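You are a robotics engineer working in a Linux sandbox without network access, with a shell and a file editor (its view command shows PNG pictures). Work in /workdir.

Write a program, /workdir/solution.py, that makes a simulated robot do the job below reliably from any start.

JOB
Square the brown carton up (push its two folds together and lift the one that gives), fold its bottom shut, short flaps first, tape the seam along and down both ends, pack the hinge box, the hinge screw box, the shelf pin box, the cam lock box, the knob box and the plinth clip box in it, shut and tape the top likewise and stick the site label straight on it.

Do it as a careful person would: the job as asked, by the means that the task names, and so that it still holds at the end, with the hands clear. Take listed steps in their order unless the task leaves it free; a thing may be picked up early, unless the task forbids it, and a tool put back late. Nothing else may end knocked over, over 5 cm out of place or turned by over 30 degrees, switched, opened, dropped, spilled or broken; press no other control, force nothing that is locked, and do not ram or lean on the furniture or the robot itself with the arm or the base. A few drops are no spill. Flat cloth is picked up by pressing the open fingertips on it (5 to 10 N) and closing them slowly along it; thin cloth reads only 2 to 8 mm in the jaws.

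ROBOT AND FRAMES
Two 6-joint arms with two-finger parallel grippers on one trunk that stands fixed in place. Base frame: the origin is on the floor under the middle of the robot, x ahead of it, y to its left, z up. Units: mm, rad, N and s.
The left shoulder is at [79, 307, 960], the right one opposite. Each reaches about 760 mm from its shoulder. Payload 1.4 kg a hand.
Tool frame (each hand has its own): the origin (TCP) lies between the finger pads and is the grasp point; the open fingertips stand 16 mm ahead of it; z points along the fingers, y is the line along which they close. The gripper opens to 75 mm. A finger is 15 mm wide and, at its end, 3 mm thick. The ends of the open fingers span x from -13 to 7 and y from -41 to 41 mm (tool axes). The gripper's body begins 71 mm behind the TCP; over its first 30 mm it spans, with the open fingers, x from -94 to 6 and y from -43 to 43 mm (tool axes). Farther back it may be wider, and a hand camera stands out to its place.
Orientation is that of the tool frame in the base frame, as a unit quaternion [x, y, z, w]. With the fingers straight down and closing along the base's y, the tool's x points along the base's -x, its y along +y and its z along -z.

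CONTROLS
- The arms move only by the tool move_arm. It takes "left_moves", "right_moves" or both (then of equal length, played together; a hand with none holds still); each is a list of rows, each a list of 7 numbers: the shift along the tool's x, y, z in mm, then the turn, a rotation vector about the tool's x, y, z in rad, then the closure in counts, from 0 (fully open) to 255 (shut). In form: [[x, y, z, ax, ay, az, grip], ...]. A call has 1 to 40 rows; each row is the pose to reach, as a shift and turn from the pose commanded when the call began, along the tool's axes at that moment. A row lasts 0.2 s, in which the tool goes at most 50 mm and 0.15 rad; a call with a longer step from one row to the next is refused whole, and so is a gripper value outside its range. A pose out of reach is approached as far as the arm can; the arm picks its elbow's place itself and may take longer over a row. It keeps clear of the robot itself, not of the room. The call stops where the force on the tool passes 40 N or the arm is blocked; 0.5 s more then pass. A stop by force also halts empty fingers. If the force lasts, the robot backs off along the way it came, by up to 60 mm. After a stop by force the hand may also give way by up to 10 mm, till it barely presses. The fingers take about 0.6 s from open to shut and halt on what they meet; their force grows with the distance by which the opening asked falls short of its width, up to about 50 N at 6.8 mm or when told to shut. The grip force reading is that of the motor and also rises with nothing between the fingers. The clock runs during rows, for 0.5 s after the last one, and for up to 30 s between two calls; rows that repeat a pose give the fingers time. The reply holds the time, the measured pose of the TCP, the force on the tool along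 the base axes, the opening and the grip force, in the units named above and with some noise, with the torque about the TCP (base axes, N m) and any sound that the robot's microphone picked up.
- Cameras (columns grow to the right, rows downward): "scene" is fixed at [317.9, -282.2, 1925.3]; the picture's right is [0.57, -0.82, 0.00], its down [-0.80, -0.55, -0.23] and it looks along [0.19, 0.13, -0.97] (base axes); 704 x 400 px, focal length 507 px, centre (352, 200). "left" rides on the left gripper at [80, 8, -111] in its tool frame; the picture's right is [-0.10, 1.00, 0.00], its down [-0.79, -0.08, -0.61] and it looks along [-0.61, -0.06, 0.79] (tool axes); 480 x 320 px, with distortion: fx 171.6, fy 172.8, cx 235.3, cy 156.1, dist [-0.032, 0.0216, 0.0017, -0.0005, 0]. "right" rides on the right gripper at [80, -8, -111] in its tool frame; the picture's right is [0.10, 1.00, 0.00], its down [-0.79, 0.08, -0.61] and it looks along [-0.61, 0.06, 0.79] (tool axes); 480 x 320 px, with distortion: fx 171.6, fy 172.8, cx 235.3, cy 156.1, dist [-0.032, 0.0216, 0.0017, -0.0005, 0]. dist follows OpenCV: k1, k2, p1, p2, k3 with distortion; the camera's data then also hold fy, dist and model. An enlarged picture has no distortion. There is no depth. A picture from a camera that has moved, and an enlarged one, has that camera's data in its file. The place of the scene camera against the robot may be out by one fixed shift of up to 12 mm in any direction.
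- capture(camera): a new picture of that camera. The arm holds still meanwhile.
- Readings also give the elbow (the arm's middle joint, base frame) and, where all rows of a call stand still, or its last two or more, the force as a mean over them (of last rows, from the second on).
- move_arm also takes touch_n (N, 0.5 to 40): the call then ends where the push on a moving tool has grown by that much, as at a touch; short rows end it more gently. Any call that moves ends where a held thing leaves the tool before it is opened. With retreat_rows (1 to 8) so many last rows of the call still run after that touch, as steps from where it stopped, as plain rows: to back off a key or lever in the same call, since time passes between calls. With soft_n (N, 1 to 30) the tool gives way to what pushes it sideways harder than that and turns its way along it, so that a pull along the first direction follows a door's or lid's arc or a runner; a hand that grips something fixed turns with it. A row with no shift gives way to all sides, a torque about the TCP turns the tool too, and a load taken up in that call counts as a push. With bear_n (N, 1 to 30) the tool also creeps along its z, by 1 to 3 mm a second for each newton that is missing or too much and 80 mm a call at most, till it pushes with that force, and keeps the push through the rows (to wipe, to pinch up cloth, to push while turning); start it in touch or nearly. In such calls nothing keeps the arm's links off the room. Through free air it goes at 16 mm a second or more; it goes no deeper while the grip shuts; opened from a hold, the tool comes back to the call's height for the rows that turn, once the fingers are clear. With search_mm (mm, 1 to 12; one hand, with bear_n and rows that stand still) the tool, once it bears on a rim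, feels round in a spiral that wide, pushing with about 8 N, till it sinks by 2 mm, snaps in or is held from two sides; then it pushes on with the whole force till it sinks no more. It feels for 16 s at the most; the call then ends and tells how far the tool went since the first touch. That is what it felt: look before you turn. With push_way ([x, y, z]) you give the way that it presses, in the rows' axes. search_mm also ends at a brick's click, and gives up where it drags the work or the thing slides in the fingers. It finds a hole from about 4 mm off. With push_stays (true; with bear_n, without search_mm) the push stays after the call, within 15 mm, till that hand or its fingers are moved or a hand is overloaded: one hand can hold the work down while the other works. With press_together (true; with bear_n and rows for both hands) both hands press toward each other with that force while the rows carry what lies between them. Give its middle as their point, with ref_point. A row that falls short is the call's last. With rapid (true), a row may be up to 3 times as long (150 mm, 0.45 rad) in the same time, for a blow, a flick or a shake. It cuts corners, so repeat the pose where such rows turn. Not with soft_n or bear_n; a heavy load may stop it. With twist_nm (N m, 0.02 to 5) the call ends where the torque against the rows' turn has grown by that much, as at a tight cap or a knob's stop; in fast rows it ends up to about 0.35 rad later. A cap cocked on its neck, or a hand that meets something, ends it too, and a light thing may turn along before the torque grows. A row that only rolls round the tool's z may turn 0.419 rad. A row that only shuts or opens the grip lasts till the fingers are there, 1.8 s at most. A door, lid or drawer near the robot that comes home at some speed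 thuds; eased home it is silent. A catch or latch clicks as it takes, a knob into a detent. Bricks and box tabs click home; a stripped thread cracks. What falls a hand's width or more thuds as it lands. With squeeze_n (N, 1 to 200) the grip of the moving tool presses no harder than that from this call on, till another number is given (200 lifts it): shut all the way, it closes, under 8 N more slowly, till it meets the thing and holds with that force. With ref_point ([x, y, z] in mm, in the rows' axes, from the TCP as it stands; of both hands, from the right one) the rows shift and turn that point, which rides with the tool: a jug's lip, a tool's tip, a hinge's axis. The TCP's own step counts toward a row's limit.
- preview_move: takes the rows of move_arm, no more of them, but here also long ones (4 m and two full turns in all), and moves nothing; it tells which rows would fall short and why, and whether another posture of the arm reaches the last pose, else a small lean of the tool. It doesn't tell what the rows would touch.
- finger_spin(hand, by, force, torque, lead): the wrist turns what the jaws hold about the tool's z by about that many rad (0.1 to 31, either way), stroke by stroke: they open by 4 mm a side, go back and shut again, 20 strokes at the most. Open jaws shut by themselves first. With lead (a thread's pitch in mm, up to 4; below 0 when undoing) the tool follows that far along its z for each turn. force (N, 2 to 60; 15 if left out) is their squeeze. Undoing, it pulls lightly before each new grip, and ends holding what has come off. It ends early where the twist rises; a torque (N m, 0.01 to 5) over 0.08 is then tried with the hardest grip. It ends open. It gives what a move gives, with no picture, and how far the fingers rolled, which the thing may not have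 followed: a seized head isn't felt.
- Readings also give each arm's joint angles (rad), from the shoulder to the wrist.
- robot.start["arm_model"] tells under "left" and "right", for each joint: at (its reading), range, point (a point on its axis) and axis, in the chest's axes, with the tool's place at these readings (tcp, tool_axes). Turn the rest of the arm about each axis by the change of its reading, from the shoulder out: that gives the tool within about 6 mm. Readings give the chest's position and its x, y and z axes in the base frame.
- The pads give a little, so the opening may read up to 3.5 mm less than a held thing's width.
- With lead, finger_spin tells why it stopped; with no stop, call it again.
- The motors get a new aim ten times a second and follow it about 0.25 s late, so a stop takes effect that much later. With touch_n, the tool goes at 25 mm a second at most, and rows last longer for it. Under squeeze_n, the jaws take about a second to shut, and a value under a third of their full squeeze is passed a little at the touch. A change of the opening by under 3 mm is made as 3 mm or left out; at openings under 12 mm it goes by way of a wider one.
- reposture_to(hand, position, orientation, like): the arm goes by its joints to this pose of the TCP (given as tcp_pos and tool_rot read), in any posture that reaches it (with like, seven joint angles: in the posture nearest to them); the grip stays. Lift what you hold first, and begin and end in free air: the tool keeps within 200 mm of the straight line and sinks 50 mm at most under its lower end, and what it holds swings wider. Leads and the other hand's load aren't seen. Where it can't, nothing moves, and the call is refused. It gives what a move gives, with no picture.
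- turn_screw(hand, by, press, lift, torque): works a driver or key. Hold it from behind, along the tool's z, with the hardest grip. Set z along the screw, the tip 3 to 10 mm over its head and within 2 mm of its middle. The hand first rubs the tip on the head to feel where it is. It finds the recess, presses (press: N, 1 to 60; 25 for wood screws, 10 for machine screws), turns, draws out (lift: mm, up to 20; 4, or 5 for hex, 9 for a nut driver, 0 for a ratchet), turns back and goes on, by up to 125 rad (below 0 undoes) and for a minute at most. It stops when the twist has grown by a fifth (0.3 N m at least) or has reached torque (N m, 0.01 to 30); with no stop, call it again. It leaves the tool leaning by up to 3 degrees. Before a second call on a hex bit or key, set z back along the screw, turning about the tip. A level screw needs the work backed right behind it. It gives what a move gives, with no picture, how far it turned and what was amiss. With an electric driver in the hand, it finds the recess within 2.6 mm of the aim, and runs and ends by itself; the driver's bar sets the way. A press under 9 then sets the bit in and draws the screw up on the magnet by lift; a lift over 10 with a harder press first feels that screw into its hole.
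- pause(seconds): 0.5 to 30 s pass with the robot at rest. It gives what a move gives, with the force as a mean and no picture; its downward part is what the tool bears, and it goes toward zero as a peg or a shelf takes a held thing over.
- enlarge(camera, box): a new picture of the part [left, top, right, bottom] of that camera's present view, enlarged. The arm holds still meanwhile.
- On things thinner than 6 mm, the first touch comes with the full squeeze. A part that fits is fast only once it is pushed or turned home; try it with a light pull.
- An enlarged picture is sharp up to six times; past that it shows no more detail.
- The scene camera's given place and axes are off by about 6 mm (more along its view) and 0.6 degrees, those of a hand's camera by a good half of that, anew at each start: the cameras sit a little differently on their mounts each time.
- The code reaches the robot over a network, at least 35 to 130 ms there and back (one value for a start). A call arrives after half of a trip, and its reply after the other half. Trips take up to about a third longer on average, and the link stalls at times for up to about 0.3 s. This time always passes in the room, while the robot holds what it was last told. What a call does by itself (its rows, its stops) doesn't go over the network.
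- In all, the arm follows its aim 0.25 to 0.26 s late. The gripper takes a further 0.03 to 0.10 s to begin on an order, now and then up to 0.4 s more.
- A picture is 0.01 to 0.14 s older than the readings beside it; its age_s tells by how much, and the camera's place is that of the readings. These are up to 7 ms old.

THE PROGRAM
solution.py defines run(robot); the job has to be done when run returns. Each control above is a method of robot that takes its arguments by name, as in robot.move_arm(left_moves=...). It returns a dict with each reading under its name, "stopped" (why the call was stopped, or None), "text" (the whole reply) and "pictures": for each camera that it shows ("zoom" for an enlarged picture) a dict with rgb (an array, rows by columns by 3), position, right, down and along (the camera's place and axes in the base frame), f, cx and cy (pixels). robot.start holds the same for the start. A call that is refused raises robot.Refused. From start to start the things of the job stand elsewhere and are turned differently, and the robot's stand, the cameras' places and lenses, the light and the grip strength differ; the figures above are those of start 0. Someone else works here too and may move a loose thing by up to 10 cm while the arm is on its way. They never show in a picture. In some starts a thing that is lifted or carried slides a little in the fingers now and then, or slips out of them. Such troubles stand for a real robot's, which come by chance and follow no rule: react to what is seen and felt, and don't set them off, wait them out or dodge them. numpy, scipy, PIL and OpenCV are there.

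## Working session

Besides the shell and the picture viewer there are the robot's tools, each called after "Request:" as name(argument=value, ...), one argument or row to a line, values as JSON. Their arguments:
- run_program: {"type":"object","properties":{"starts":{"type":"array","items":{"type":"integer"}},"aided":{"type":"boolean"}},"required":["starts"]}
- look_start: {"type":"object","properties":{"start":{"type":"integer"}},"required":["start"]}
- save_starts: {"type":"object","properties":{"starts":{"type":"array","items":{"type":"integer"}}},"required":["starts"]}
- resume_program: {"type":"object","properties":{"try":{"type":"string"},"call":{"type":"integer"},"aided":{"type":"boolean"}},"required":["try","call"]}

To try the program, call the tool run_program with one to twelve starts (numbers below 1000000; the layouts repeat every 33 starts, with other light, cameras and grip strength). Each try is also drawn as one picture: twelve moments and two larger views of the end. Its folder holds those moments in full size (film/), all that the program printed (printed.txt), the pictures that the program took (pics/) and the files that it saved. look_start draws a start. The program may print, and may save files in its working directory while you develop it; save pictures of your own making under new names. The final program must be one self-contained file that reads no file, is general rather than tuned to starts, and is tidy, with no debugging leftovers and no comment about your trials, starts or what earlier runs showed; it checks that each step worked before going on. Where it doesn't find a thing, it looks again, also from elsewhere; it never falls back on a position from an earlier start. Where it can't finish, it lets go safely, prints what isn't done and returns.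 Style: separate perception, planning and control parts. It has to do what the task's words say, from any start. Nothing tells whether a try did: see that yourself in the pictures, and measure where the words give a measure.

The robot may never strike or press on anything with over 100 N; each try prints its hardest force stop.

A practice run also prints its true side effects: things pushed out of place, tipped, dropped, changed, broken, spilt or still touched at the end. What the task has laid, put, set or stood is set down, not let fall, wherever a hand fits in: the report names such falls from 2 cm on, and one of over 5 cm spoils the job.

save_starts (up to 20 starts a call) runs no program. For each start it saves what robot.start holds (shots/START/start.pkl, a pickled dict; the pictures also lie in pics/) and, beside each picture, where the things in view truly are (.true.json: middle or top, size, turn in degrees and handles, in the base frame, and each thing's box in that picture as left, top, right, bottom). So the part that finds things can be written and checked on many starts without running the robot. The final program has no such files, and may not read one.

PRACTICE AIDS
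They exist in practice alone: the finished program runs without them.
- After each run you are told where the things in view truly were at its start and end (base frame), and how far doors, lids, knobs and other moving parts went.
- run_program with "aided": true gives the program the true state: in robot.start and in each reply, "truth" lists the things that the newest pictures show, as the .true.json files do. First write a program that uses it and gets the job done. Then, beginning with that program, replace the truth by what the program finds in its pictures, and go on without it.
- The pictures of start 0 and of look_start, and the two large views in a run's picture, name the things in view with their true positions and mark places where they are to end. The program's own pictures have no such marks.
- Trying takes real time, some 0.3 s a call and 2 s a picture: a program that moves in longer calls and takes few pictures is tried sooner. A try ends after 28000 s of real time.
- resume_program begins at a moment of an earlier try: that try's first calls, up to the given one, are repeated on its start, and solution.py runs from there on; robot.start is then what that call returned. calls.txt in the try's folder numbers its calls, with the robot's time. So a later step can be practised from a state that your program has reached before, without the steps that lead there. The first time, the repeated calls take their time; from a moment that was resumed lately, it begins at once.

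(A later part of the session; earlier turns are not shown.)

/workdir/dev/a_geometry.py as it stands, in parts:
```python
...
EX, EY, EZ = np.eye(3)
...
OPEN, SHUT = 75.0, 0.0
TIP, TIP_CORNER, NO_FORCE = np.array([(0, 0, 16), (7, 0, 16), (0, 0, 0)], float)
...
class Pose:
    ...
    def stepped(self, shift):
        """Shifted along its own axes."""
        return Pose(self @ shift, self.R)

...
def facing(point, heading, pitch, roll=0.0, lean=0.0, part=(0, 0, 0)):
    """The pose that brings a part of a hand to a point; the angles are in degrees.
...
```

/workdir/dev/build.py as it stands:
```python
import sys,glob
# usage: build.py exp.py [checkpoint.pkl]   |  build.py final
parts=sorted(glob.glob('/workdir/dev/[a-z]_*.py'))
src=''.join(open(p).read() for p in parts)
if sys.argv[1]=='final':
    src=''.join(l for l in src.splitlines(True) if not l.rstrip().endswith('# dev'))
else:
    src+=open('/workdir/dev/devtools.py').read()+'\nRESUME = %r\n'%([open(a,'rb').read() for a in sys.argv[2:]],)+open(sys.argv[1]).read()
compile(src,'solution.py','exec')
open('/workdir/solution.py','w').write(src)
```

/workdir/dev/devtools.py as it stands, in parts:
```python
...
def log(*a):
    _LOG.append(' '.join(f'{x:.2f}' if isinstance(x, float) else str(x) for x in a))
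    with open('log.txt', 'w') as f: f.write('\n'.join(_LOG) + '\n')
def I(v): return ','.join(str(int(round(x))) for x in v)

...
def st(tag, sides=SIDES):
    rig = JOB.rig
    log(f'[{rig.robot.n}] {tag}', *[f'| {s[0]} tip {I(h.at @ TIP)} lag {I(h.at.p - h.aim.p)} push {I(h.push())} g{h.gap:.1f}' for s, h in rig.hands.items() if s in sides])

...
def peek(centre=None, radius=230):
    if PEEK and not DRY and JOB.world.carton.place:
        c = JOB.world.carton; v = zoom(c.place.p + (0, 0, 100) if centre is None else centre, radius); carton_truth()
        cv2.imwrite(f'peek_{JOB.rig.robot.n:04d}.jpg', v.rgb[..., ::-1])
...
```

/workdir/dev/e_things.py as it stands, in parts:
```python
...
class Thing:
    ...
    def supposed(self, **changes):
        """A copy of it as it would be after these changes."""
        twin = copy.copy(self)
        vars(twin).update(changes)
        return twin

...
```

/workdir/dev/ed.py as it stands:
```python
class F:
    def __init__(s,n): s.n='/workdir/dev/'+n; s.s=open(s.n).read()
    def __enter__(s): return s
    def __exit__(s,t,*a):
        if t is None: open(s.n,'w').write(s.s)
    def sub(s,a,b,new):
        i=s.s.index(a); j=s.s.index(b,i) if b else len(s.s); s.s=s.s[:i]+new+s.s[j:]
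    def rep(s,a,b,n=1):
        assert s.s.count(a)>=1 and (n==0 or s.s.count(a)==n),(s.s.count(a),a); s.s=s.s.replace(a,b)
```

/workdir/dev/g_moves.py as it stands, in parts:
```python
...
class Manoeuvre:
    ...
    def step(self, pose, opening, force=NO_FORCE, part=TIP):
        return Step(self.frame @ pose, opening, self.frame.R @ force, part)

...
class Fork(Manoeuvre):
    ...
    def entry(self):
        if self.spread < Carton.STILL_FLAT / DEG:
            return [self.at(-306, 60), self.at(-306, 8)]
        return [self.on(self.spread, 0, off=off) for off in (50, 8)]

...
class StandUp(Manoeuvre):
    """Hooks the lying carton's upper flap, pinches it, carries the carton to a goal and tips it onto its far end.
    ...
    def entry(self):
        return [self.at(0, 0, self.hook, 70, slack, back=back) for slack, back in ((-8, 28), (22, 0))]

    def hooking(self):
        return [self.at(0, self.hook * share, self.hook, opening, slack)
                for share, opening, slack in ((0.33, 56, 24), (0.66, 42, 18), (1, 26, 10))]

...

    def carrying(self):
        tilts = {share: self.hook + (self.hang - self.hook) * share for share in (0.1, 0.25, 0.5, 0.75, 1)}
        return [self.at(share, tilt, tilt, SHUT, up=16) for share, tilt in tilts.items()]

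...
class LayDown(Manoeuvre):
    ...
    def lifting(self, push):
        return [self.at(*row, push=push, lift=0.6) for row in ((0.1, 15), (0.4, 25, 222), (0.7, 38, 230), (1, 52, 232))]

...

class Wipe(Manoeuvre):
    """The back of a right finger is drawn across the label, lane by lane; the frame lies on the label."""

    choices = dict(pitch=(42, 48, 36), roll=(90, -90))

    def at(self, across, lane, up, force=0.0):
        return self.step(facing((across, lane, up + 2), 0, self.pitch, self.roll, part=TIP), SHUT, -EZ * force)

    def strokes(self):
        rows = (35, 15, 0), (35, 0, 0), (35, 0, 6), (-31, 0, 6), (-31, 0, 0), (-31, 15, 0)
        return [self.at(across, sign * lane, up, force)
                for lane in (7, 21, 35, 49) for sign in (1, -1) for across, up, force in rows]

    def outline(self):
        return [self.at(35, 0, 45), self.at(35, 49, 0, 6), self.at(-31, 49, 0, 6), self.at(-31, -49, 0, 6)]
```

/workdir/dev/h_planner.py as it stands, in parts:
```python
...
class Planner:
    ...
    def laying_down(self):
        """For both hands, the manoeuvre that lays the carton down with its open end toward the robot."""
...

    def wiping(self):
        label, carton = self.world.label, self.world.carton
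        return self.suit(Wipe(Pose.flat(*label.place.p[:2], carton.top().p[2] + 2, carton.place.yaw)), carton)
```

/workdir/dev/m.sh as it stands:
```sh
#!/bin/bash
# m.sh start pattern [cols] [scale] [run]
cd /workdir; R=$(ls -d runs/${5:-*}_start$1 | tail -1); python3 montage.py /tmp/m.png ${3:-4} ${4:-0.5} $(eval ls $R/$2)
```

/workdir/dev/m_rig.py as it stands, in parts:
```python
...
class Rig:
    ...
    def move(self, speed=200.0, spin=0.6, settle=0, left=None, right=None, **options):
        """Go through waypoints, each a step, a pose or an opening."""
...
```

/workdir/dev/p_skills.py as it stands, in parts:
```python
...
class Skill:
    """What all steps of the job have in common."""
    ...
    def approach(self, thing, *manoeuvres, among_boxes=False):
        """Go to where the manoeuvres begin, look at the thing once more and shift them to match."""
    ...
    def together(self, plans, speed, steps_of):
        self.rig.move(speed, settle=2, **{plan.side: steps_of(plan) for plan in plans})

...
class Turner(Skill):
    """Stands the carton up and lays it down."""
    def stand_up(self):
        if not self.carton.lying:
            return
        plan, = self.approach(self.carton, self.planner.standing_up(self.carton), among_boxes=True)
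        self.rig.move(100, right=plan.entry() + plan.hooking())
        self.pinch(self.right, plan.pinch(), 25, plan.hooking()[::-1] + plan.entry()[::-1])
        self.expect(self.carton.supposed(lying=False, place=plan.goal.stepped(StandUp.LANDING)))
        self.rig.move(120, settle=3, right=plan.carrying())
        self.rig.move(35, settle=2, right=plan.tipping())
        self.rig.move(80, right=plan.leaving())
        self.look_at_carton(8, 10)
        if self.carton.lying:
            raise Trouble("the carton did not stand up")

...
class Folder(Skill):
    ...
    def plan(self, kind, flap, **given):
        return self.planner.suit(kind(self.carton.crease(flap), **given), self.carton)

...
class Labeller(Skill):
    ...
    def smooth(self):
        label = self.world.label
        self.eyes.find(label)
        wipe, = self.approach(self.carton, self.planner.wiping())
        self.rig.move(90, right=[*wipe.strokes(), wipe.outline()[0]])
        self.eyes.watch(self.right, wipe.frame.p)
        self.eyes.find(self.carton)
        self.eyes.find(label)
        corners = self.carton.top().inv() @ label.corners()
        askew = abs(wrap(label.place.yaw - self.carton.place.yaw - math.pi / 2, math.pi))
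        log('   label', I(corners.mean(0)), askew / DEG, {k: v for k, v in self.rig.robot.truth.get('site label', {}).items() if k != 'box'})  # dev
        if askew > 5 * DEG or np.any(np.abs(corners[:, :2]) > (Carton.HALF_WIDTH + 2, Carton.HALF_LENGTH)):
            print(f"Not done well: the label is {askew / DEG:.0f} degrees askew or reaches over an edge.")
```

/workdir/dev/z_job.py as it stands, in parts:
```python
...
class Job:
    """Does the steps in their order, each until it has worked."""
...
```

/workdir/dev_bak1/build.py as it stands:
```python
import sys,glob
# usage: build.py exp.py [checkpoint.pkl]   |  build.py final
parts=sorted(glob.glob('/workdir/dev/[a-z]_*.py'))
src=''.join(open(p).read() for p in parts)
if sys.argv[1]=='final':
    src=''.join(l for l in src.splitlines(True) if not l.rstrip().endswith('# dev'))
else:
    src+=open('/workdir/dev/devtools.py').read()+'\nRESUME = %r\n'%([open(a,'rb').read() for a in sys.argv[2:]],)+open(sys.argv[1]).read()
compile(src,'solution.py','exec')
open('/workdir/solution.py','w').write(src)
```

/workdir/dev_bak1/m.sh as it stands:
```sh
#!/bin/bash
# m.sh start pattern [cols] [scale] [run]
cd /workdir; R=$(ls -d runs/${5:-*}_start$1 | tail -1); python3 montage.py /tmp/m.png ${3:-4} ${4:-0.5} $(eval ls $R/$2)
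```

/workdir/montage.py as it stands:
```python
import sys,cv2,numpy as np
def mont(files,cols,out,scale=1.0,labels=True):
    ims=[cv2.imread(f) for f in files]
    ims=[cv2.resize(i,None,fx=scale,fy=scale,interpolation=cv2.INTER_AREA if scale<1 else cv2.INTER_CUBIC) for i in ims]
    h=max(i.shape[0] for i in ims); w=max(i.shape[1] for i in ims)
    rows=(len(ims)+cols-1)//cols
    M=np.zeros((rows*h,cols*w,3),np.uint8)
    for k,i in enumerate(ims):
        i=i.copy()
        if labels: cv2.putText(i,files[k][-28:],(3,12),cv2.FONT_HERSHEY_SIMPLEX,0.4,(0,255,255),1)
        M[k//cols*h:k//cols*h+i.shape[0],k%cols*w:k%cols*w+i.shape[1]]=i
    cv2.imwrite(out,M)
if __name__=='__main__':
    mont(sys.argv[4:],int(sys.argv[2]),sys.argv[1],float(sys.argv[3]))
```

```bash
cd /workdir && sed -n '/checkpoint 09/,/checkpoint 10/p' runs/073_start0/log.txt | grep "roller\|heard\|tape \|pressed\|lifted" | sed 's/^ *//; s/roller //; s/arms [0-9]* //; s/trim [-0-9,]* //; s/!! [0-9]* //; s/heard: //; s/push //' | tr '\n' ';' | sed 's/;\[/\n[/g' | cut -c1-1300 | head -9; sed -n '/checkpoint 10/,$p' runs/073_start0/log.txt | head -24 | cut -c1-170
```

```text
[192] pressed | l tip 444,-213,921 lag 70,-92,165 -1,1,-16 g40.3
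[197]  saw tape gun by srl [0.55, 0.86, 0.86, 0.86] at 418,-553/58 moved 0,-1/0.5
[200] lifted | r tip 412,-597,823 lag -7,-6,-21 0,0,1 g21.9;(-132, -45, 82) 1,3,2 [ 0.2  5.  -0.6];(-132, -45, 82) 0,0,2 [ 0.6  5.2 -0.8];(-132, -33, 82) -1,2,-5 [-1.   5.4  1. ];(-132, -20, 82) -3,3,-4 [-0.3  5.3  0.7];(-132, -8, 82) -1,3,-2 [-0.3  5.3  0.8];(-110, 12, 76) 4,-3,5 [ 0.1  0.  -7.4];(-108, 12, 76) 1,-3,1 [-1.   0.4 -6.1];(-85, 12, 74) -3,-5,0 [-0.2  0.7 -6.4];(-55, 12, 72) -2,-4,0 [-0.2  0.9 -6.4];(-25, 12, 71) -1,-2,0 [-0.3  0.9 -6.3];(4, 12, 70) -1,0,0 [ 0.2  0.8 -6.8];(4, 12, 70) -2,-2,0 [ 0.7  0.2 -7.4];(30, 12, 63) -1,-6,-1 [-0.3  0.7 -6.4];(58, 12, 54) -3,-2,-1 [ 0.4  0.4 -6.9];(82, 12, 46) -1,-1,-1 [ 0.4  0.5 -7. ];(100, 12, 42) -2,-2,0 [ 0.7  0.4 -6.9];(112, 12, 42) -1,-3,0 [-0.2  1.1 -6.6];(133, -12, 42) -6,-10,4 [ 0.9 -4.9 -0.8];(133, -14, 42) -2,-7,3 [ 1.6 -5.7 -1.3];(133, -25, 42) 1,-4,3 [ 2.3 -6.4 -2. ];(133, -35, 41) 3,0,-2 [ 0.9 -6.  -1.1];(133, -44, 40) 2,0,-2 [-0.  -5.4 -0.3]
[239]  saw tape gun by sr [0.56, 0.82, 0.82, 0.82] at 429,-552/59 moved 11,1/0.8;tape left 1.00 4,6,10,16;TROUBLE 246 tape is missing on the carton's left face
[264] pressed | l tip 441,-220,921 lag 68,-94,166 -1,1,-16 g40.0
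[269]  saw tape gun by srl [0.56, 0.84, 0.84, 0.84] at 429,-552/59 moved 0,0/-0.2
[272] lifted | r tip 424,-595,823 lag -6,-5,-21 0,0,1 g21.9;rip;(-132, -45, 82) 1,4,3 [ 0.3  4.9 -0.9];(-132, -45, 82) 1,0,2 [-0.1  5.2 -0.5];(-132, -33, 82) 0,2,-4 [-1.2  5.3  0.8];rip;(-132, -20, 82) 0,1,-2 [-1.2  5.3  0.7];rip;(-132, -8, 82) 0,2,0 [-1.   5.3  0.5];rip;(-110, 12, 76) -2,-1,0 [ 0.7 -0.  -7.3];(-108, 12, 76) -1,-2,0 [ 0.6  0.1 -7.3];rip;(-85, 12, 74) 0,-8,0 [ 0.3  0.7 -6.7];rip;(-55, 12, 72) 0,-4,0 [-0.1  0.9 -6.4];rip;(-25, 12, 71) 0,-2,0 [-0.   0.9 -6.5];rip;(4, 12, 70) 0,0,0 [-0.1  0.9 -6.5];(4, 12, 70) 0,-2,0 [ 0.1  0.3 -6.9];rip;(30, 12, 63) -2,-4,0 [ 0.3  0.4 -7.1];rip;(58, 12, 54) -3,-3,0 [ 0.6  0.3 -7.2];rip;(82, 12, 46) -2,0,0 [ 1.4 -0.2 -7.7];rip;(100, 12, 42) -1,-1,0 [ 0.7  0.2 -7.3];(112, 12, 42) 0,-1,0 [ 0.   0.7 -6.9];rip;(133, -12, 42) -6,-9,3 [ 0.8 -5.  -0.7];(133, -14, 42) -1,-5,2 [ 1.4 -5.7 -1.3];rip;(133, -25, 42) 3,-2,2 [ 1.1 -5.9 -1.5];(133, -35, 41) 4,0,0 [-0.7 -5.  -0.6];rip;(133, -44, 40) 1,0,0 [ 0.1 -5.5 -0.8];snap
[311]  saw tape gun by sr [0.54, 0.83, 0.83, 0.83] at 430,-551/60 moved 1,0/0.8;tape left 1.00 35,37,38,40;tape right 0.85 1,2,12,36;tape right 1.00 9,10,10,15;tape right 0.15 54,56,57,61;TROUBLE 323 tape is missing on the carton's right face
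[343] pressed | l tip 448,-217,921 lag 70,-93,167 -2,2,-16 g41.0
== checkpoint 10 call 402 t660 -> lay_down
plan LayDown(80 70 58) 1.00 LayDown(40 50 48) 1.00
[407]  saw carton by srl [0.35, 0.68, 0.68, 0.68] at 472,-289/23 moved 1,-2/-0.1 spread 91 flaps 90,90,90,90
[410] hang | l tip 433,-198,1025 lag 0,4,-10 push 0,-1,1 g75.0 | r tip 451,-363,1012 lag 1,-4,-5 push -1,1,1 g74.9
    truth: carton 414,-313,915 yaw -80.0 tilt 180, bbf 90, bw 89, fbf 90, lbf 90, lw 91
[414]  saw carton by s [-0.02] FAILED
[414]  saw carton by s [0.13, 0.26, 0.26, 0.21] FAILED
[415]  saw carton by s [0.46, 0.91, 0.91, 0.91] FAILED
[415]  saw carton by s [0.4, 0.57, 0.56, 0.47] at 373,-317/14 moved -99,-29/-8.6 spread 85 flaps 90,90,90,90
    truth: carton 414,-313,915 yaw -80.0 tilt 180, bbf 90, fbf 90, lbf 90, lw 91, rw 91
TROUBLE 415 the carton did not lie down
    truth: carton 414,-313,915 yaw -80.0 tilt 180, bbf 90, fbf 90, lbf 90, lw 91, rw 91
[420]  saw carton by s [0.45, 0.72, 0.76, 0.59] at 378,-316/10 moved 5,1/-4.1 spread 89 flaps 90,90,90,90
plan LayDown(80 70 58) 1.00 LayDown(40 50 48) 1.00
[425]  saw carton by srl [0.39, 0.46, 0.45, 0.45] at 369,-317/11 moved -9,-1/0.8 spread 88 flaps 90,90,90,90
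[428]  saw carton by srl [0.39, 0.45, 0.44, 0.45] FAILED
[433]  saw carton by srl [0.37, 0.46, 0.46, 0.47] at 376,-316/12 moved -3,0/1.9 spread 88 flaps 90,90,90,90
TROUBLE 433 the carton is not where it was
    truth: carton 414,-313,915 yaw -80.0 tilt 180, fbf 90, lbf 90, lw 91, rw 91
[440]  saw carton by srl [0.4, 0.57, 0.57, 0.56] at 376,-316/12 moved 0,0/-0.2 spread 88 flaps 90,90,90,90
[443]  saw carton by srl [0.4, 0.51, 0.5, 0.51] at 376,-316/12 moved 0,0/-0.2 spread 88 flaps 90,90,90,90
plan LayDown(80 70 58) 1.00 LayDown(40 50 48) 1.00
[448]  saw carton by srl [0.37, 0.46, 0.48, 0.46] at 368,-317/10 moved -8,-1/-1.5 spread 88 flaps 90,90,90,90
[451]  saw carton by srl [0.38, 0.45, 0.46, 0.46] at 368,-317/10 moved -8,-1/-1.3 spread 88 flaps 90,90,90,90
```

```bash
cd /workdir && grep -n "heard" runs/073_start0/log.txt | head -5; grep -A6 "checkpoint 03" runs/073_start0/log.txt | cut -c1-150; for s in 1 2 3 6 7 8; do grep -B1 "roller (-132, -45" runs/073_start$s/log.txt | grep -v '^--\|plan' | sed 's/roller (-132, -45, 82) arms [0-9]*//; s/trim.*push//; s/!! [0-9]* heard://' | tr -s ' ' | tr '\n' ';' | cut -c1-250; echo; done; ls runs/073_start0/pics/*.png | wc -l; grep -n enlarge runs/073_start0/calls.txt | awk '{n++; if ($2>=310 && $2<=325) print n, $2}' | tr '\n' ';'; ls runs/073_start0/pics | head -8 | tr '\n' ' '
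```

```text
123:   !! 278 heard: rip
127:   !! 281 heard: rip
129:   !! 282 heard: rip
131:   !! 284 heard: rip
134:   !! 286 heard: rip
== checkpoint 03 call 100 t187 -> park_gun
plan GunCarry(55) 0.24
[103]  saw tape gun by sr [0.46, 0.79, 0.79, 0.79] at 570,-659/3 moved 0,-1/1.3
[106] lifted | r tip 527,-679,772 lag -18,10,-37 push -1,0,1 g21.8
[111]  saw tape gun by sr [0.51, 0.74, 0.74, 0.72] at 417,-552/58 moved 7,-2/2.6
== checkpoint 04 call 112 t203 -> straighten
== checkpoint 05 call 113 t204 -> bend_short_flaps
 rip; 1,5,3 [ 0.7 4.8 -1.2]; 1,1,2 [ 0.3 5. -0.9];

 rip; 1,3,2 [ 0. 5. -0.5]; 1,0,2 [ 0.1 5.2 -0.5]; rip; 2,3,1 [-0.5 5.1 -0. ]; 2,0,1 [-1. 5.3 0.3];

 rip; 1,3,-1 [-0.9 5.3 0.3]; 0,0,0 [-0.9 5.5 0.3]; rip; 1,3,0 [-0.9 5.2 0.1]; 0,1,0 [-0.8 5.2 0.2];

 rip; 1,3,2 [ 0.3 4.9 -0.7]; 2,0,2 [ 0.2 5.1 -0.6]; rip; 2,4,2 [-0.2 4.9 -0.2]; 2,0,2 [-0.3 5.2 -0.2]; rip; 2,4,1 [-0.2 5. -0.2]; 2,0,2 [-0.5 5.2 -0. ]; rip; 2,4,2 [ 0.2 4.9 -0.6]; 1,0,2 [ 0.4 5.1 -0.9];

 rip; 0,4,2 [ 0.8 4.8 -1.1]; 0,0,2 [ 0.8 5.2 -1. ];

 rip; 1,4,2 [ 0.1 4.9 -0.6]; 2,1,2 [-0.4 5.2 -0.1]; rip; 0,4,1 [ 0.7 4.9 -1.1]; 1,0,1 [ 0.3 5.1 -0.5]; rip; 1,3,1 [ 0. 5.1 -0.4]; 1,0,1 [-0.3 5.2 -0.1];

230
66 313.5;67 313.6;68 313.7;69 318.1;70 322.3;71 322.4;72 322.4;000_left.json 000_left.png 000_right.json 000_right.png 000_scene.json 000_scene.png 006_zoom.json 006_zoom.png 
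```

```bash
cd /workdir && for r in runs/069_start[46] runs/073_start[012378]; do echo $r; sed -n '/checkpoint 10/,/checkpoint 12/p' $r/log.txt | grep -A1 "plan\|hang" | grep -v '^--' | head -6 | sed 's/saw carton by//; s/flaps.*//; s/, bbf.*//; s/, bw.*//' | cut -c1-130 | tr '\n' ' ' | tr -s ' '; echo; done; python3 montage.py /tmp/m.png 3 0.6 runs/073_start0/peek_0411.jpg runs/073_start7/peek_025*.jpg runs/073_start7/peek_0272.jpg;  sed -n '/checkpoint 11/,$p' runs/073_start7/log.txt | sed -n 4,12p | cut -c1-150; grep -B4 "checkpoint 11" runs/073_start7/log.txt | cut -c1-150
```

```text
runs/069_start4
plan LayDown(80 80 48) 1.00 LayDown(50 60 48) 1.00 [256] srl [0.36, 0.77, 0.76, 0.76] at 460,-261/19 moved 2,-2/-0.2 spread 88 [259] hang | l tip 391,-130,995 lag 1,19,-28 push 1,-5,2 g74.9 | r tip 412,-328,1000 lag 11,-24,-13 push -1,6,1 g74.9 truth: carton 368,-233,978 yaw -84.0 tilt 149 plan StandUp(35 80 -90) 1.00 [271] srl [0.33, 0.8, 0.8, 0.79] at 504,-221/4 moved 0,-1/0.1 spread 92 
runs/069_start6
plan LayDown(80 80 48) 1.00 LayDown(50 60 48) 1.00 [247] srl [0.33, 0.81, 0.81, 0.83] at 477,-262/16 moved 0,1/-0.6 spread 89 [250] hang | l tip 391,-129,993 lag 0,20,-31 push 0,-5,2 g75.0 | r tip 411,-326,1002 lag 11,-22,-12 push -1,6,1 g75.0 truth: carton 367,-234,979 yaw -84.0 tilt 155, fbf 90, lbf 90, lw 88, rbf 91, rw 88 plan StandUp(35 80 -90) 1.00 [262] srl [0.42, 0.89, 0.88, 0.89] at 501,-220/4 moved 0,-1/-0.1 spread 91 
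runs/073_start0
plan LayDown(80 70 58) 1.00 LayDown(40 50 48) 1.00 [407] srl [0.35, 0.68, 0.68, 0.68] at 472,-289/23 moved 1,-2/-0.1 spread 91 [410] hang | l tip 433,-198,1025 lag 0,4,-10 push 0,-1,1 g75.0 | r tip 451,-363,1012 lag 1,-4,-5 push -1,1,1 g74.9 truth: carton 414,-313,915 yaw -80.0 tilt 180 plan LayDown(80 70 58) 1.00 LayDown(40 50 48) 1.00 [425] srl [0.39, 0.46, 0.45, 0.45] at 369,-317/11 moved -9,-1/0.8 spread 88 
runs/073_start1
plan LayDown(80 80 48) 1.00 LayDown(50 50 48) 1.00 [265] srl [0.34, 0.87, 0.86, 0.86] at 443,-256/18 moved 1,-1/-0.1 spread 89 [268] hang | l tip 377,-129,998 lag -3,16,-34 push 0,-3,3 g75.0 | r tip 422,-319,1006 lag 10,-23,-11 push -1,6,0 g75.0 truth: carton 374,-232,980 yaw -76.0 tilt 155, fbf 90, lbf 90, lw 89, rbf 91, rw 89 plan StandUp(35 75 90) 0.99 [277] srl [0.41, 0.91, 0.9, 0.91] at 494,-196/14 moved 1,0/-0.1 spread 90 
runs/073_start2
plan LayDown(80 80 58) 1.00 LayDown(40 50 48) 1.00 [267] srl [0.35, 0.76, 0.75, 0.75] at 474,-266/18 moved 0,-1/-0.4 spread 90 [270] hang | l tip 416,-154,1012 lag 4,16,-17 push 1,-6,0 g75.0 | r tip 435,-356,1004 lag 11,-24,-12 push -2,5,2 g75.0 truth: carton 395,-259,983 yaw -83.0 tilt 150, fbf 90, lbf 90, lw 89, rbf 90, rw 89 plan StandUp(35 75 90) 1.00 [279] srl [0.4, 0.86, 0.86, 0.85] at 523,-247/6 moved 0,0/0.1 spread 91 
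runs/073_start3
plan LayDown(80 80 68) 1.00 LayDown(40 50 48) 1.00 [252] srl [0.37, 0.86, 0.85, 0.86] at 480,-288/21 moved 1,-1/-0.2 spread 89 [255] hang | l tip 410,-190,1037 lag -1,1,4 push 0,-1,-1 g75.0 | r tip 425,-364,1015 lag -1,-4,-5 push 0,1,1 g74.8 truth: carton 413,-301,915 yaw -91.0 tilt 180 plan StandUp(45 80 -90) 0.55 [267] srl [0.4, 0.7, 0.72, 0.7] at 408,-319/-1 moved -1,-10/0.2 spread 97 
runs/073_start7
plan LayDown(80 80 48) 1.00 LayDown(50 50 48) 1.00 [253] srl [0.34, 0.87, 0.87, 0.87] at 467,-259/15 moved 0,-1/-0.2 spread 89 [256] hang | l tip 378,-127,993 lag -3,18,-37 push 1,-3,3 g74.9 | r tip 424,-320,1004 lag 13,-24,-12 push -2,6,1 g74.9 truth: carton 369,-233,980 yaw -76.0 tilt 153, fbf 90, lbf 90, lw 89, rbf 90, rw 89 plan StandUp(40 80 -90) 1.00 [267] srl [0.41, 0.88, 0.88, 0.87] at 500,-195/13 moved 0,0/0.0 spread 90 
runs/073_start8
plan LayDown(80 80 48) 1.00 LayDown(50 50 48) 0.95 [254] srl [0.37, 0.82, 0.82, 0.81] at 461,-254/19 moved 1,-1/-0.0 spread 90 [257] hang | l tip 381,-127,1000 lag 0,19,-33 push 1,-4,3 g74.9 | r tip 425,-319,1007 lag 13,-23,-11 push -2,6,1 g74.9 truth: carton 371,-233,979 yaw -76.0 tilt 149, fbf 90, lbf 90, lw 90, rw 90 plan StandUp(35 75 90) 0.97 [267] srl [0.37, 0.88, 0.88, 0.88] at 497,-194/14 moved 0,0/0.2 spread 90 
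TROUBLE 271 the fingers missed the flap
    truth: carton 553,-221,820 yaw -65.0 tilt 99, bw 91, lbf 90, lw 89
[277]  saw carton by sr [0.25, 0.55, 0.14, 0.27] at 514,-240/25 moved 14,-45/12.1 spread 88 flaps 4,1,12,-2
[279]  saw carton by sr [0.4, 0.55, 0.54, 0.54] at 514,-240/25 moved 14,-45/12.3 spread 88 flaps 4,0,12,-3
plan StandUp(30 75 90) 1.00
[283]  saw carton by sr [0.43, 0.68, 0.67, 0.68] at 513,-240/25 moved -1,0/-0.3 spread 88 flaps 4,-1,10,-3
TROUBLE 287 the fingers missed the flap
    truth: carton 584,-208,850 yaw -65.0 tilt 111, bw 91, lw 89, rw 89
[294]  saw carton by srl [0.3, 0.45, 0.45, 0.22] at 575,-211/26 moved 62,29/1.5 spread 87 flaps 4,1,5,-7
    truth: carton 369,-233,980 yaw -76.0 tilt 153, fbf 90, lbf 90, lw 89, rbf 90, rw 89
[261]  saw carton by sl [0.41, 0.89, 0.88, 0.89] at 500,-195/13 moved 3,2/-1.0 spread 90 flaps 1,0,5,0
[261]  saw carton by sl [0.26, 0.59, 0.52, 0.53] at 460,-204/12 moved -7,56/-3.5 spread 92 flaps 90,90,90,90
    truth: carton 499,-198,915 yaw -78.0 tilt 180, bbf 90, fbf 90, lbf 90, lw 89, rw 89
== checkpoint 11 call 262 t453 -> stand_up
```

View /tmp/m.png

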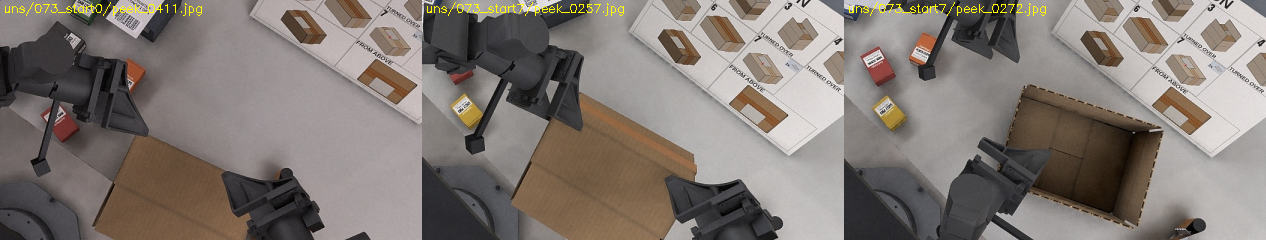

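```bash
cd /workdir/dev && cat > /tmp/e.py <<'EOF'
exec(open('/workdir/dev/ed.py').read())
with F('g_moves.py') as f:
    f.sub('    def hooking(self):', '    def carrying(self):', '''    def raised(self):
        """The tilt at which the flap is pinched: well before the carton would topple by itself."""
        return min(self.hook, self.length / 6.6)

    def hooking(self):
        return [self.at(0, self.raised() * share, self.hook, opening, slack)
                for share, opening, slack in ((0.33, 56, 24), (0.66, 42, 18), (1, 26, 10))]

    def pinch(self):
        return self.at(0, self.raised(), self.hook, SHUT)

''')
    f.sub('class Wipe(', None, '''class Dab(Manoeuvre):
    """The right fingertips press the label on, from its middle outward; the frame lies on the label."""

    choices = dict(pitch=(80, 70, 60), roll=(90, -90))

    def at(self, across, along, up, force=0.0):
        return self.step(facing((across, along, up + 2), 0, self.pitch, self.roll, part=TIP), SHUT, -EZ * force)

    def dabs(self):
        spots = [(across, sign * along) for along in (7, 21, 35, 49) for sign in (1, -1) for across in (20, -20)]
        return [self.at(*spot, up, force) for spot in spots for up, force in ((12, 0), (0, 7), (0, 7), (0, 7), (12, 0), (12, 0))]

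    def outline(self):
        return [self.at(0, 0, 45), *(self.at(across, along, 0, 7) for across in (20, -20) for along in (49, -49))]
''')
with F('h_planner.py') as f:
    f.rep("def wiping", "def dabbing"); f.rep("Wipe(", "Dab(")
with F('p_skills.py') as f:
    f.rep("wipe, = self.approach(self.carton, self.planner.wiping())", "dab, = self.approach(self.carton, self.planner.dabbing())")
    f.rep("[*wipe.strokes(), wipe.outline()[0]]", "[*dab.dabs(), dab.outline()[0]]"); f.rep("wipe.frame.p", "dab.frame.p")
    f.rep('''        self.rig.move(100, right=plan.entry() + plan.hooking())
''','''        self.carton.other_states = [self.carton.supposed(lying=False, place=plan.frame.stepped(StandUp.LANDING))]
        self.rig.move(100, right=plan.entry() + plan.hooking())
''')
EOF
python3 /tmp/e.py; cat > exp/b.py <<'EOF'
def lay_down(self):
    plans = self.approach(self.carton, *self.planner.laying_down(), among_boxes=True)
    self.together(plans, 40, lambda plan: [plan.at(0, 0, off=12), plan.at(0, 0, off=-2), plan.at(0, 0, push=6)])
    def show(tag, k):
        st(tag); peek(None, 200)
        log('   err', [I(self.rig.hands[p.side].at @ s.part - s.pose @ s.part) for p in plans for s in [([p.at(0,0)] + p.lifting(6))[k]]])
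    show('grip', 0)
    for k in range(4):
        self.together(plans, 100, lambda plan: plan.lifting(6)[k:k+1]); show(f'lift{k}', k+1)
    raise RuntimeError('end')
Turner.lay_down = lay_down
Skill.give_up = Job.withdraw = lambda s: None
EOF
python3 build.py exp/b.py ../runs/073_start3/cp_10.pkl; grep "checkpoint 10" ../runs/073_start[03]/log.txt
```

```text
../runs/073_start0/log.txt:== checkpoint 10 call 402 t660 -> lay_down
../runs/073_start3/log.txt:== checkpoint 10 call 247 t440 -> lay_down
```

```bash
cd /workdir && cat dev/exp/b.py && wc -l dev/[a-z]_*.py && ls runs | tail -12
```

```text
def lay_down(self):
    plans = self.approach(self.carton, *self.planner.laying_down(), among_boxes=True)
    self.together(plans, 40, lambda plan: [plan.at(0, 0, off=12), plan.at(0, 0, off=-2), plan.at(0, 0, push=6)])
    def show(tag, k):
        st(tag); peek(None, 200)
        log('   err', [I(self.rig.hands[p.side].at @ s.part - s.pose @ s.part) for p in plans for s in [([p.at(0,0)] + p.lifting(6))[k]]])
    show('grip', 0)
    for k in range(4):
        self.together(plans, 100, lambda plan: plan.lifting(6)[k:k+1]); show(f'lift{k}', k+1)
    raise RuntimeError('end')
Turner.lay_down = lay_down
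Skill.give_up = Job.withdraw = lambda s: None
   129 dev/a_geometry.py
   138 dev/b_arm.py
   157 dev/c_space.py
   218 dev/d_vision.py
   386 dev/e_things.py
    94 dev/f_calibration.py
   556 dev/g_moves.py
   252 dev/h_planner.py
   176 dev/m_rig.py
   181 dev/n_lookout.py
   506 dev/p_skills.py
    86 dev/z_job.py
  2879 total
069_start7
070_start4
071_start4
072_start4
073_start0
073_start1
073_start2
073_start3
073_start5
073_start6
073_start7
073_start8
```

Request:
resume_program(
  try="073_start3",
  call=247,
  aided=true,
)

```text
start 3: the program ran to its end; ended at 460 s after 16 calls; force stops 0; side effects: none; picture: runs/074_start3/film.png
truly, at the start (base frame, mm): brown carton middle [518.0, -265.0, 742.0], turned -86.0 degrees; hinge box middle [443.0, 200.0, 758.0], turned -129.0 degrees; brown carton inside top [473.0, -268.0, 828.0], turned -86.0 degrees; hinge screw box middle [398.0, 26.0, 756.0], turned -151.0 degrees; shelf pin box middle [428.0, -93.0, 754.0], turned -96.0 degrees; cam lock box middle [556.0, 168.0, 757.0], turned -64.0 degrees; knob box middle [546.0, 57.0, 759.0], turned -117.0 degrees; plinth clip box middle [525.0, -75.0, 757.0], turned -117.0 degrees; site label middle [726.0, -72.0, 815.0], turned -62.0 degrees; brown carton left bottom flap middle [426.0, -236.0, 749.0], turned to 0.0 degrees (shut 90.0, open 0.0); brown carton front bottom flap middle [424.0, -271.0, 742.0], turned to 0.0 degrees (shut 90.0, open 0.0); brown carton left wall middle [516.0, -230.0, 749.0], turned to 2.0 degrees (shut 90.0, open 0.0); brown carton back bottom flap middle [436.0, -441.0, 752.0], turned to 0.0 degrees (shut 90.0, open 0.0); brown carton back wall middle [529.0, -434.0, 752.0], turned to 178.0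 degrees (shut 90.0, open 0.0); brown carton left top flap middle [605.0, -224.0, 749.0], turned to 0.0 degrees (shut 90.0, open 0.0); brown carton front top flap middle [611.0, -259.0, 742.0], turned to 0.0 degrees (shut 90.0, open 0.0)
truly, at the end (base frame, mm): brown carton middle [433.0, -289.0, 915.0], turned -77.0 degrees; hinge box middle [443.0, 200.0, 758.0], turned -129.0 degrees; hinge screw box middle [398.0, 26.0, 756.0], turned -151.0 degrees; shelf pin box middle [428.0, -93.0, 754.0], turned -96.0 degrees; cam lock box middle [556.0, 168.0, 757.0], turned -64.0 degrees; knob box middle [546.0, 57.0, 759.0], turned -117.0 degrees; plinth clip box middle [525.0, -75.0, 757.0], turned -117.0 degrees; site label middle [726.0, -72.0, 815.0], turned -62.0 degrees; brown carton front top flap middle [342.0, -311.0, 914.0], turned to 1.5 degrees (shut 90.0, open 0.0); brown carton front bottom flap middle [482.0, -278.0, 872.0], turned to 90.3 degrees (shut 90.0, open 0.0); brown carton right wall middle [462.0, -409.0, 829.0], turned to 88.8 degrees (shut 90.0, open 0.0); brown carton left wall middle [405.0, -172.0, 828.0], turned to 88.8 degrees (shut 90.0, open 0.0); brown carton right top flap middle [374.0, -430.0, 829.0], turned to -0.0 degrees (shut 90.0, open 0.0); brown carton left bottom flap middle [460.0, -204.0, 829.0], turned to 90.4 degrees (shut 90.0, open 0.0); brown carton left top flap middle [318.0, -193.0, 828.0], turned to 0.0 degrees (shut 90.0, open 0.0); brown carton back top flap middle [343.0, -315.0, 743.0], turned to 1.1 degrees (shut 90.0, open 0.0)
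truly, parts that move: brown carton left bottom flap turns from 90 (shut) to 0 (open) degrees: 0 at the start, 0 to 161 on the way, 90.4 at the end; brown carton front bottom flap turns from 90 (shut) to 0 (open) degrees: 0 at the start, -1.6 to 90.3 on the way, 90.3 at the end; brown carton left wall turns from 90 (shut) to 0 (open) degrees: 2 at the start, 2 to 135 on the way, 88.8 at the end; brown carton back bottom flap turns from 90 (shut) to 0 (open) degrees: 0 at the start, -2 to 90.4 on the way, 90.3 at the end; brown carton back wall turns from 90 (shut) to 0 (open) degrees: 178 at the start, 45 to 178 on the way, 91.2 at the end; brown carton left top flap turns from 90 (shut) to 0 (open) degrees: 0 at the start, 0 to 0 on the way, 0 at the end; brown carton front top flap turns from 90 (shut) to 0 (open) degrees: 0 at the start, -0.5 to 2.3 on the way, 1.5 at the end; brown carton back top flap turns from 90 (shut) to 0 (open) degrees: 0 at the start, 0 to 2.1 on the way, 1.1 at the end
Stopped, since end. Not done: turn the carton over, pack the boxes, fold the top, tape the top, put the tape gun back, stick the label on, smooth the label down, take the hands away.
```

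```bash
cd /workdir && cat runs/074_start3/log.txt | cut -c1-260; dev/m.sh 3 'peek_*.jpg' 3 1; sed -n '/^class LayDown/,/^class Grasp/p' dev/g_moves.py
```

```text
plan LayDown(80 80 68) 1.00 LayDown(40 50 48) 1.00
[252]  saw carton by srl [0.37, 0.83, 0.83, 0.84] at 480,-288/21 moved 1,-1/-0.2 spread 89 flaps 90,90,90,90
[254] grip | l tip 388,-205,942 lag -1,11,-22 push 3,-7,0 g75.0 | r tip 457,-401,931 lag 10,-21,-8 push -2,5,1 g75.0
    truth: carton 402,-310,877 yaw -68.0 tilt 90, bbf 90, fbf 90, lbf 91, lw 89, rbf 92, rw 89
   err ['2,-1,6', '-3,5,-1']
[256] lift0 | l tip 418,-189,972 lag 3,12,-29 push 1,-4,1 g75.0 | r tip 479,-387,964 lag 9,-23,-13 push -3,5,1 g75.0
    truth: carton 424,-295,915 yaw -70.0 tilt 103, bbf 90, fbf 90, lbf 91, lw 89, rbf 92, rw 89
   err ['5,-1,2', '-3,5,-2']
[258] lift1 | l tip 402,-188,1017 lag 0,4,-11 push 0,-1,1 g75.0 | r tip 445,-361,1001 lag 2,-2,-7 push -2,0,2 g74.8
    truth: carton 433,-289,915 yaw -77.0 tilt 180, fbf 90, lbf 90, lw 89, rw 89
   err ['1,-11,16', '-11,29,3']
[260] lift2 | l tip 402,-187,1037 lag -1,0,3 push 0,-1,-1 g75.0 | r tip 433,-354,1015 lag 2,2,-3 push -2,-1,1 g74.8
    truth: carton 433,-289,915 yaw -77.0 tilt 180, fbf 90, lbf 90, lw 89, rw 89
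   err ['-3,-16,27', '-10,34,8']
[262] lift3 | l tip 410,-190,1033 lag 0,0,0 push 0,0,0 g75.0 | r tip 427,-358,1017 lag 1,2,-3 push -2,-2,1 g74.8
    truth: carton 433,-289,915 yaw -77.0 tilt 180, fbf 90, lbf 90, lw 89, rw 89
   err ['-5,-16,22', '-9,35,8']
GAVE UP 263 Traceback (most recent call last):
  File "solution.py", line 2865, in run
    self.persist(*step)
    ~~~~~~~~~~~~^^^^^^^
  File "solution.py", line 2818, in persist
    return step()
  File "solution.py", line 3005, in lay_down
    raise RuntimeError('end')
RuntimeError: end

class LayDown(Manoeuvre):
    """A fingertip on an end wall: with one of the other hand it lifts the carton, lets it swing and lays it down.

    The frame and the goal lie on the far edge of the carton's foot.
    """

    choices = dict(pitch=(80, 70, 60, 50, 40), last_pitch=(80, 70, 60, 50), lean=(48, 58, 68))
    PIVOT = vec(-152, 0, 157)

    def at(self, share, tilt, height=None, off=0.0, push=0.0, lift=0.0):
        sign, frame = 1 if self.side == "left" else -1, self.frame.toward(self.goal, share)
        x, _, z = turn(EY, tilt * DEG) @ self.PIVOT
        pitch, corner = self.pitch + (self.last_pitch - self.pitch) * share, vec(7, sign * OPEN / 2, 16)
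        pose = facing((x, (124 + off) * sign, height or z), 0, pitch, 0, -sign * self.lean, corner)
        return Step(frame @ pose, OPEN, frame.R @ (0, -sign * push, lift), corner)

    def lifting(self, push):
        return [self.at(*row, push=push, lift=0.6) for row in ((0.1, 15), (0.4, 25, 222), (0.7, 38, 230), (1, 52, 232))]

    def lowering(self, push):
        return [self.at(1, tilt, push=push) for tilt in (56, 70, 80, 90)] + [self.at(1, 90, push=push, lift=-1)]

    def outline(self):
        return [self.at(0, 0, off=35), self.at(0, 0, push=6), *self.lifting(6)[1::2], self.at(1, 90, push=6),
                self.at(1, 90, off=40)]


class Grasp(Manoeuvre):
```

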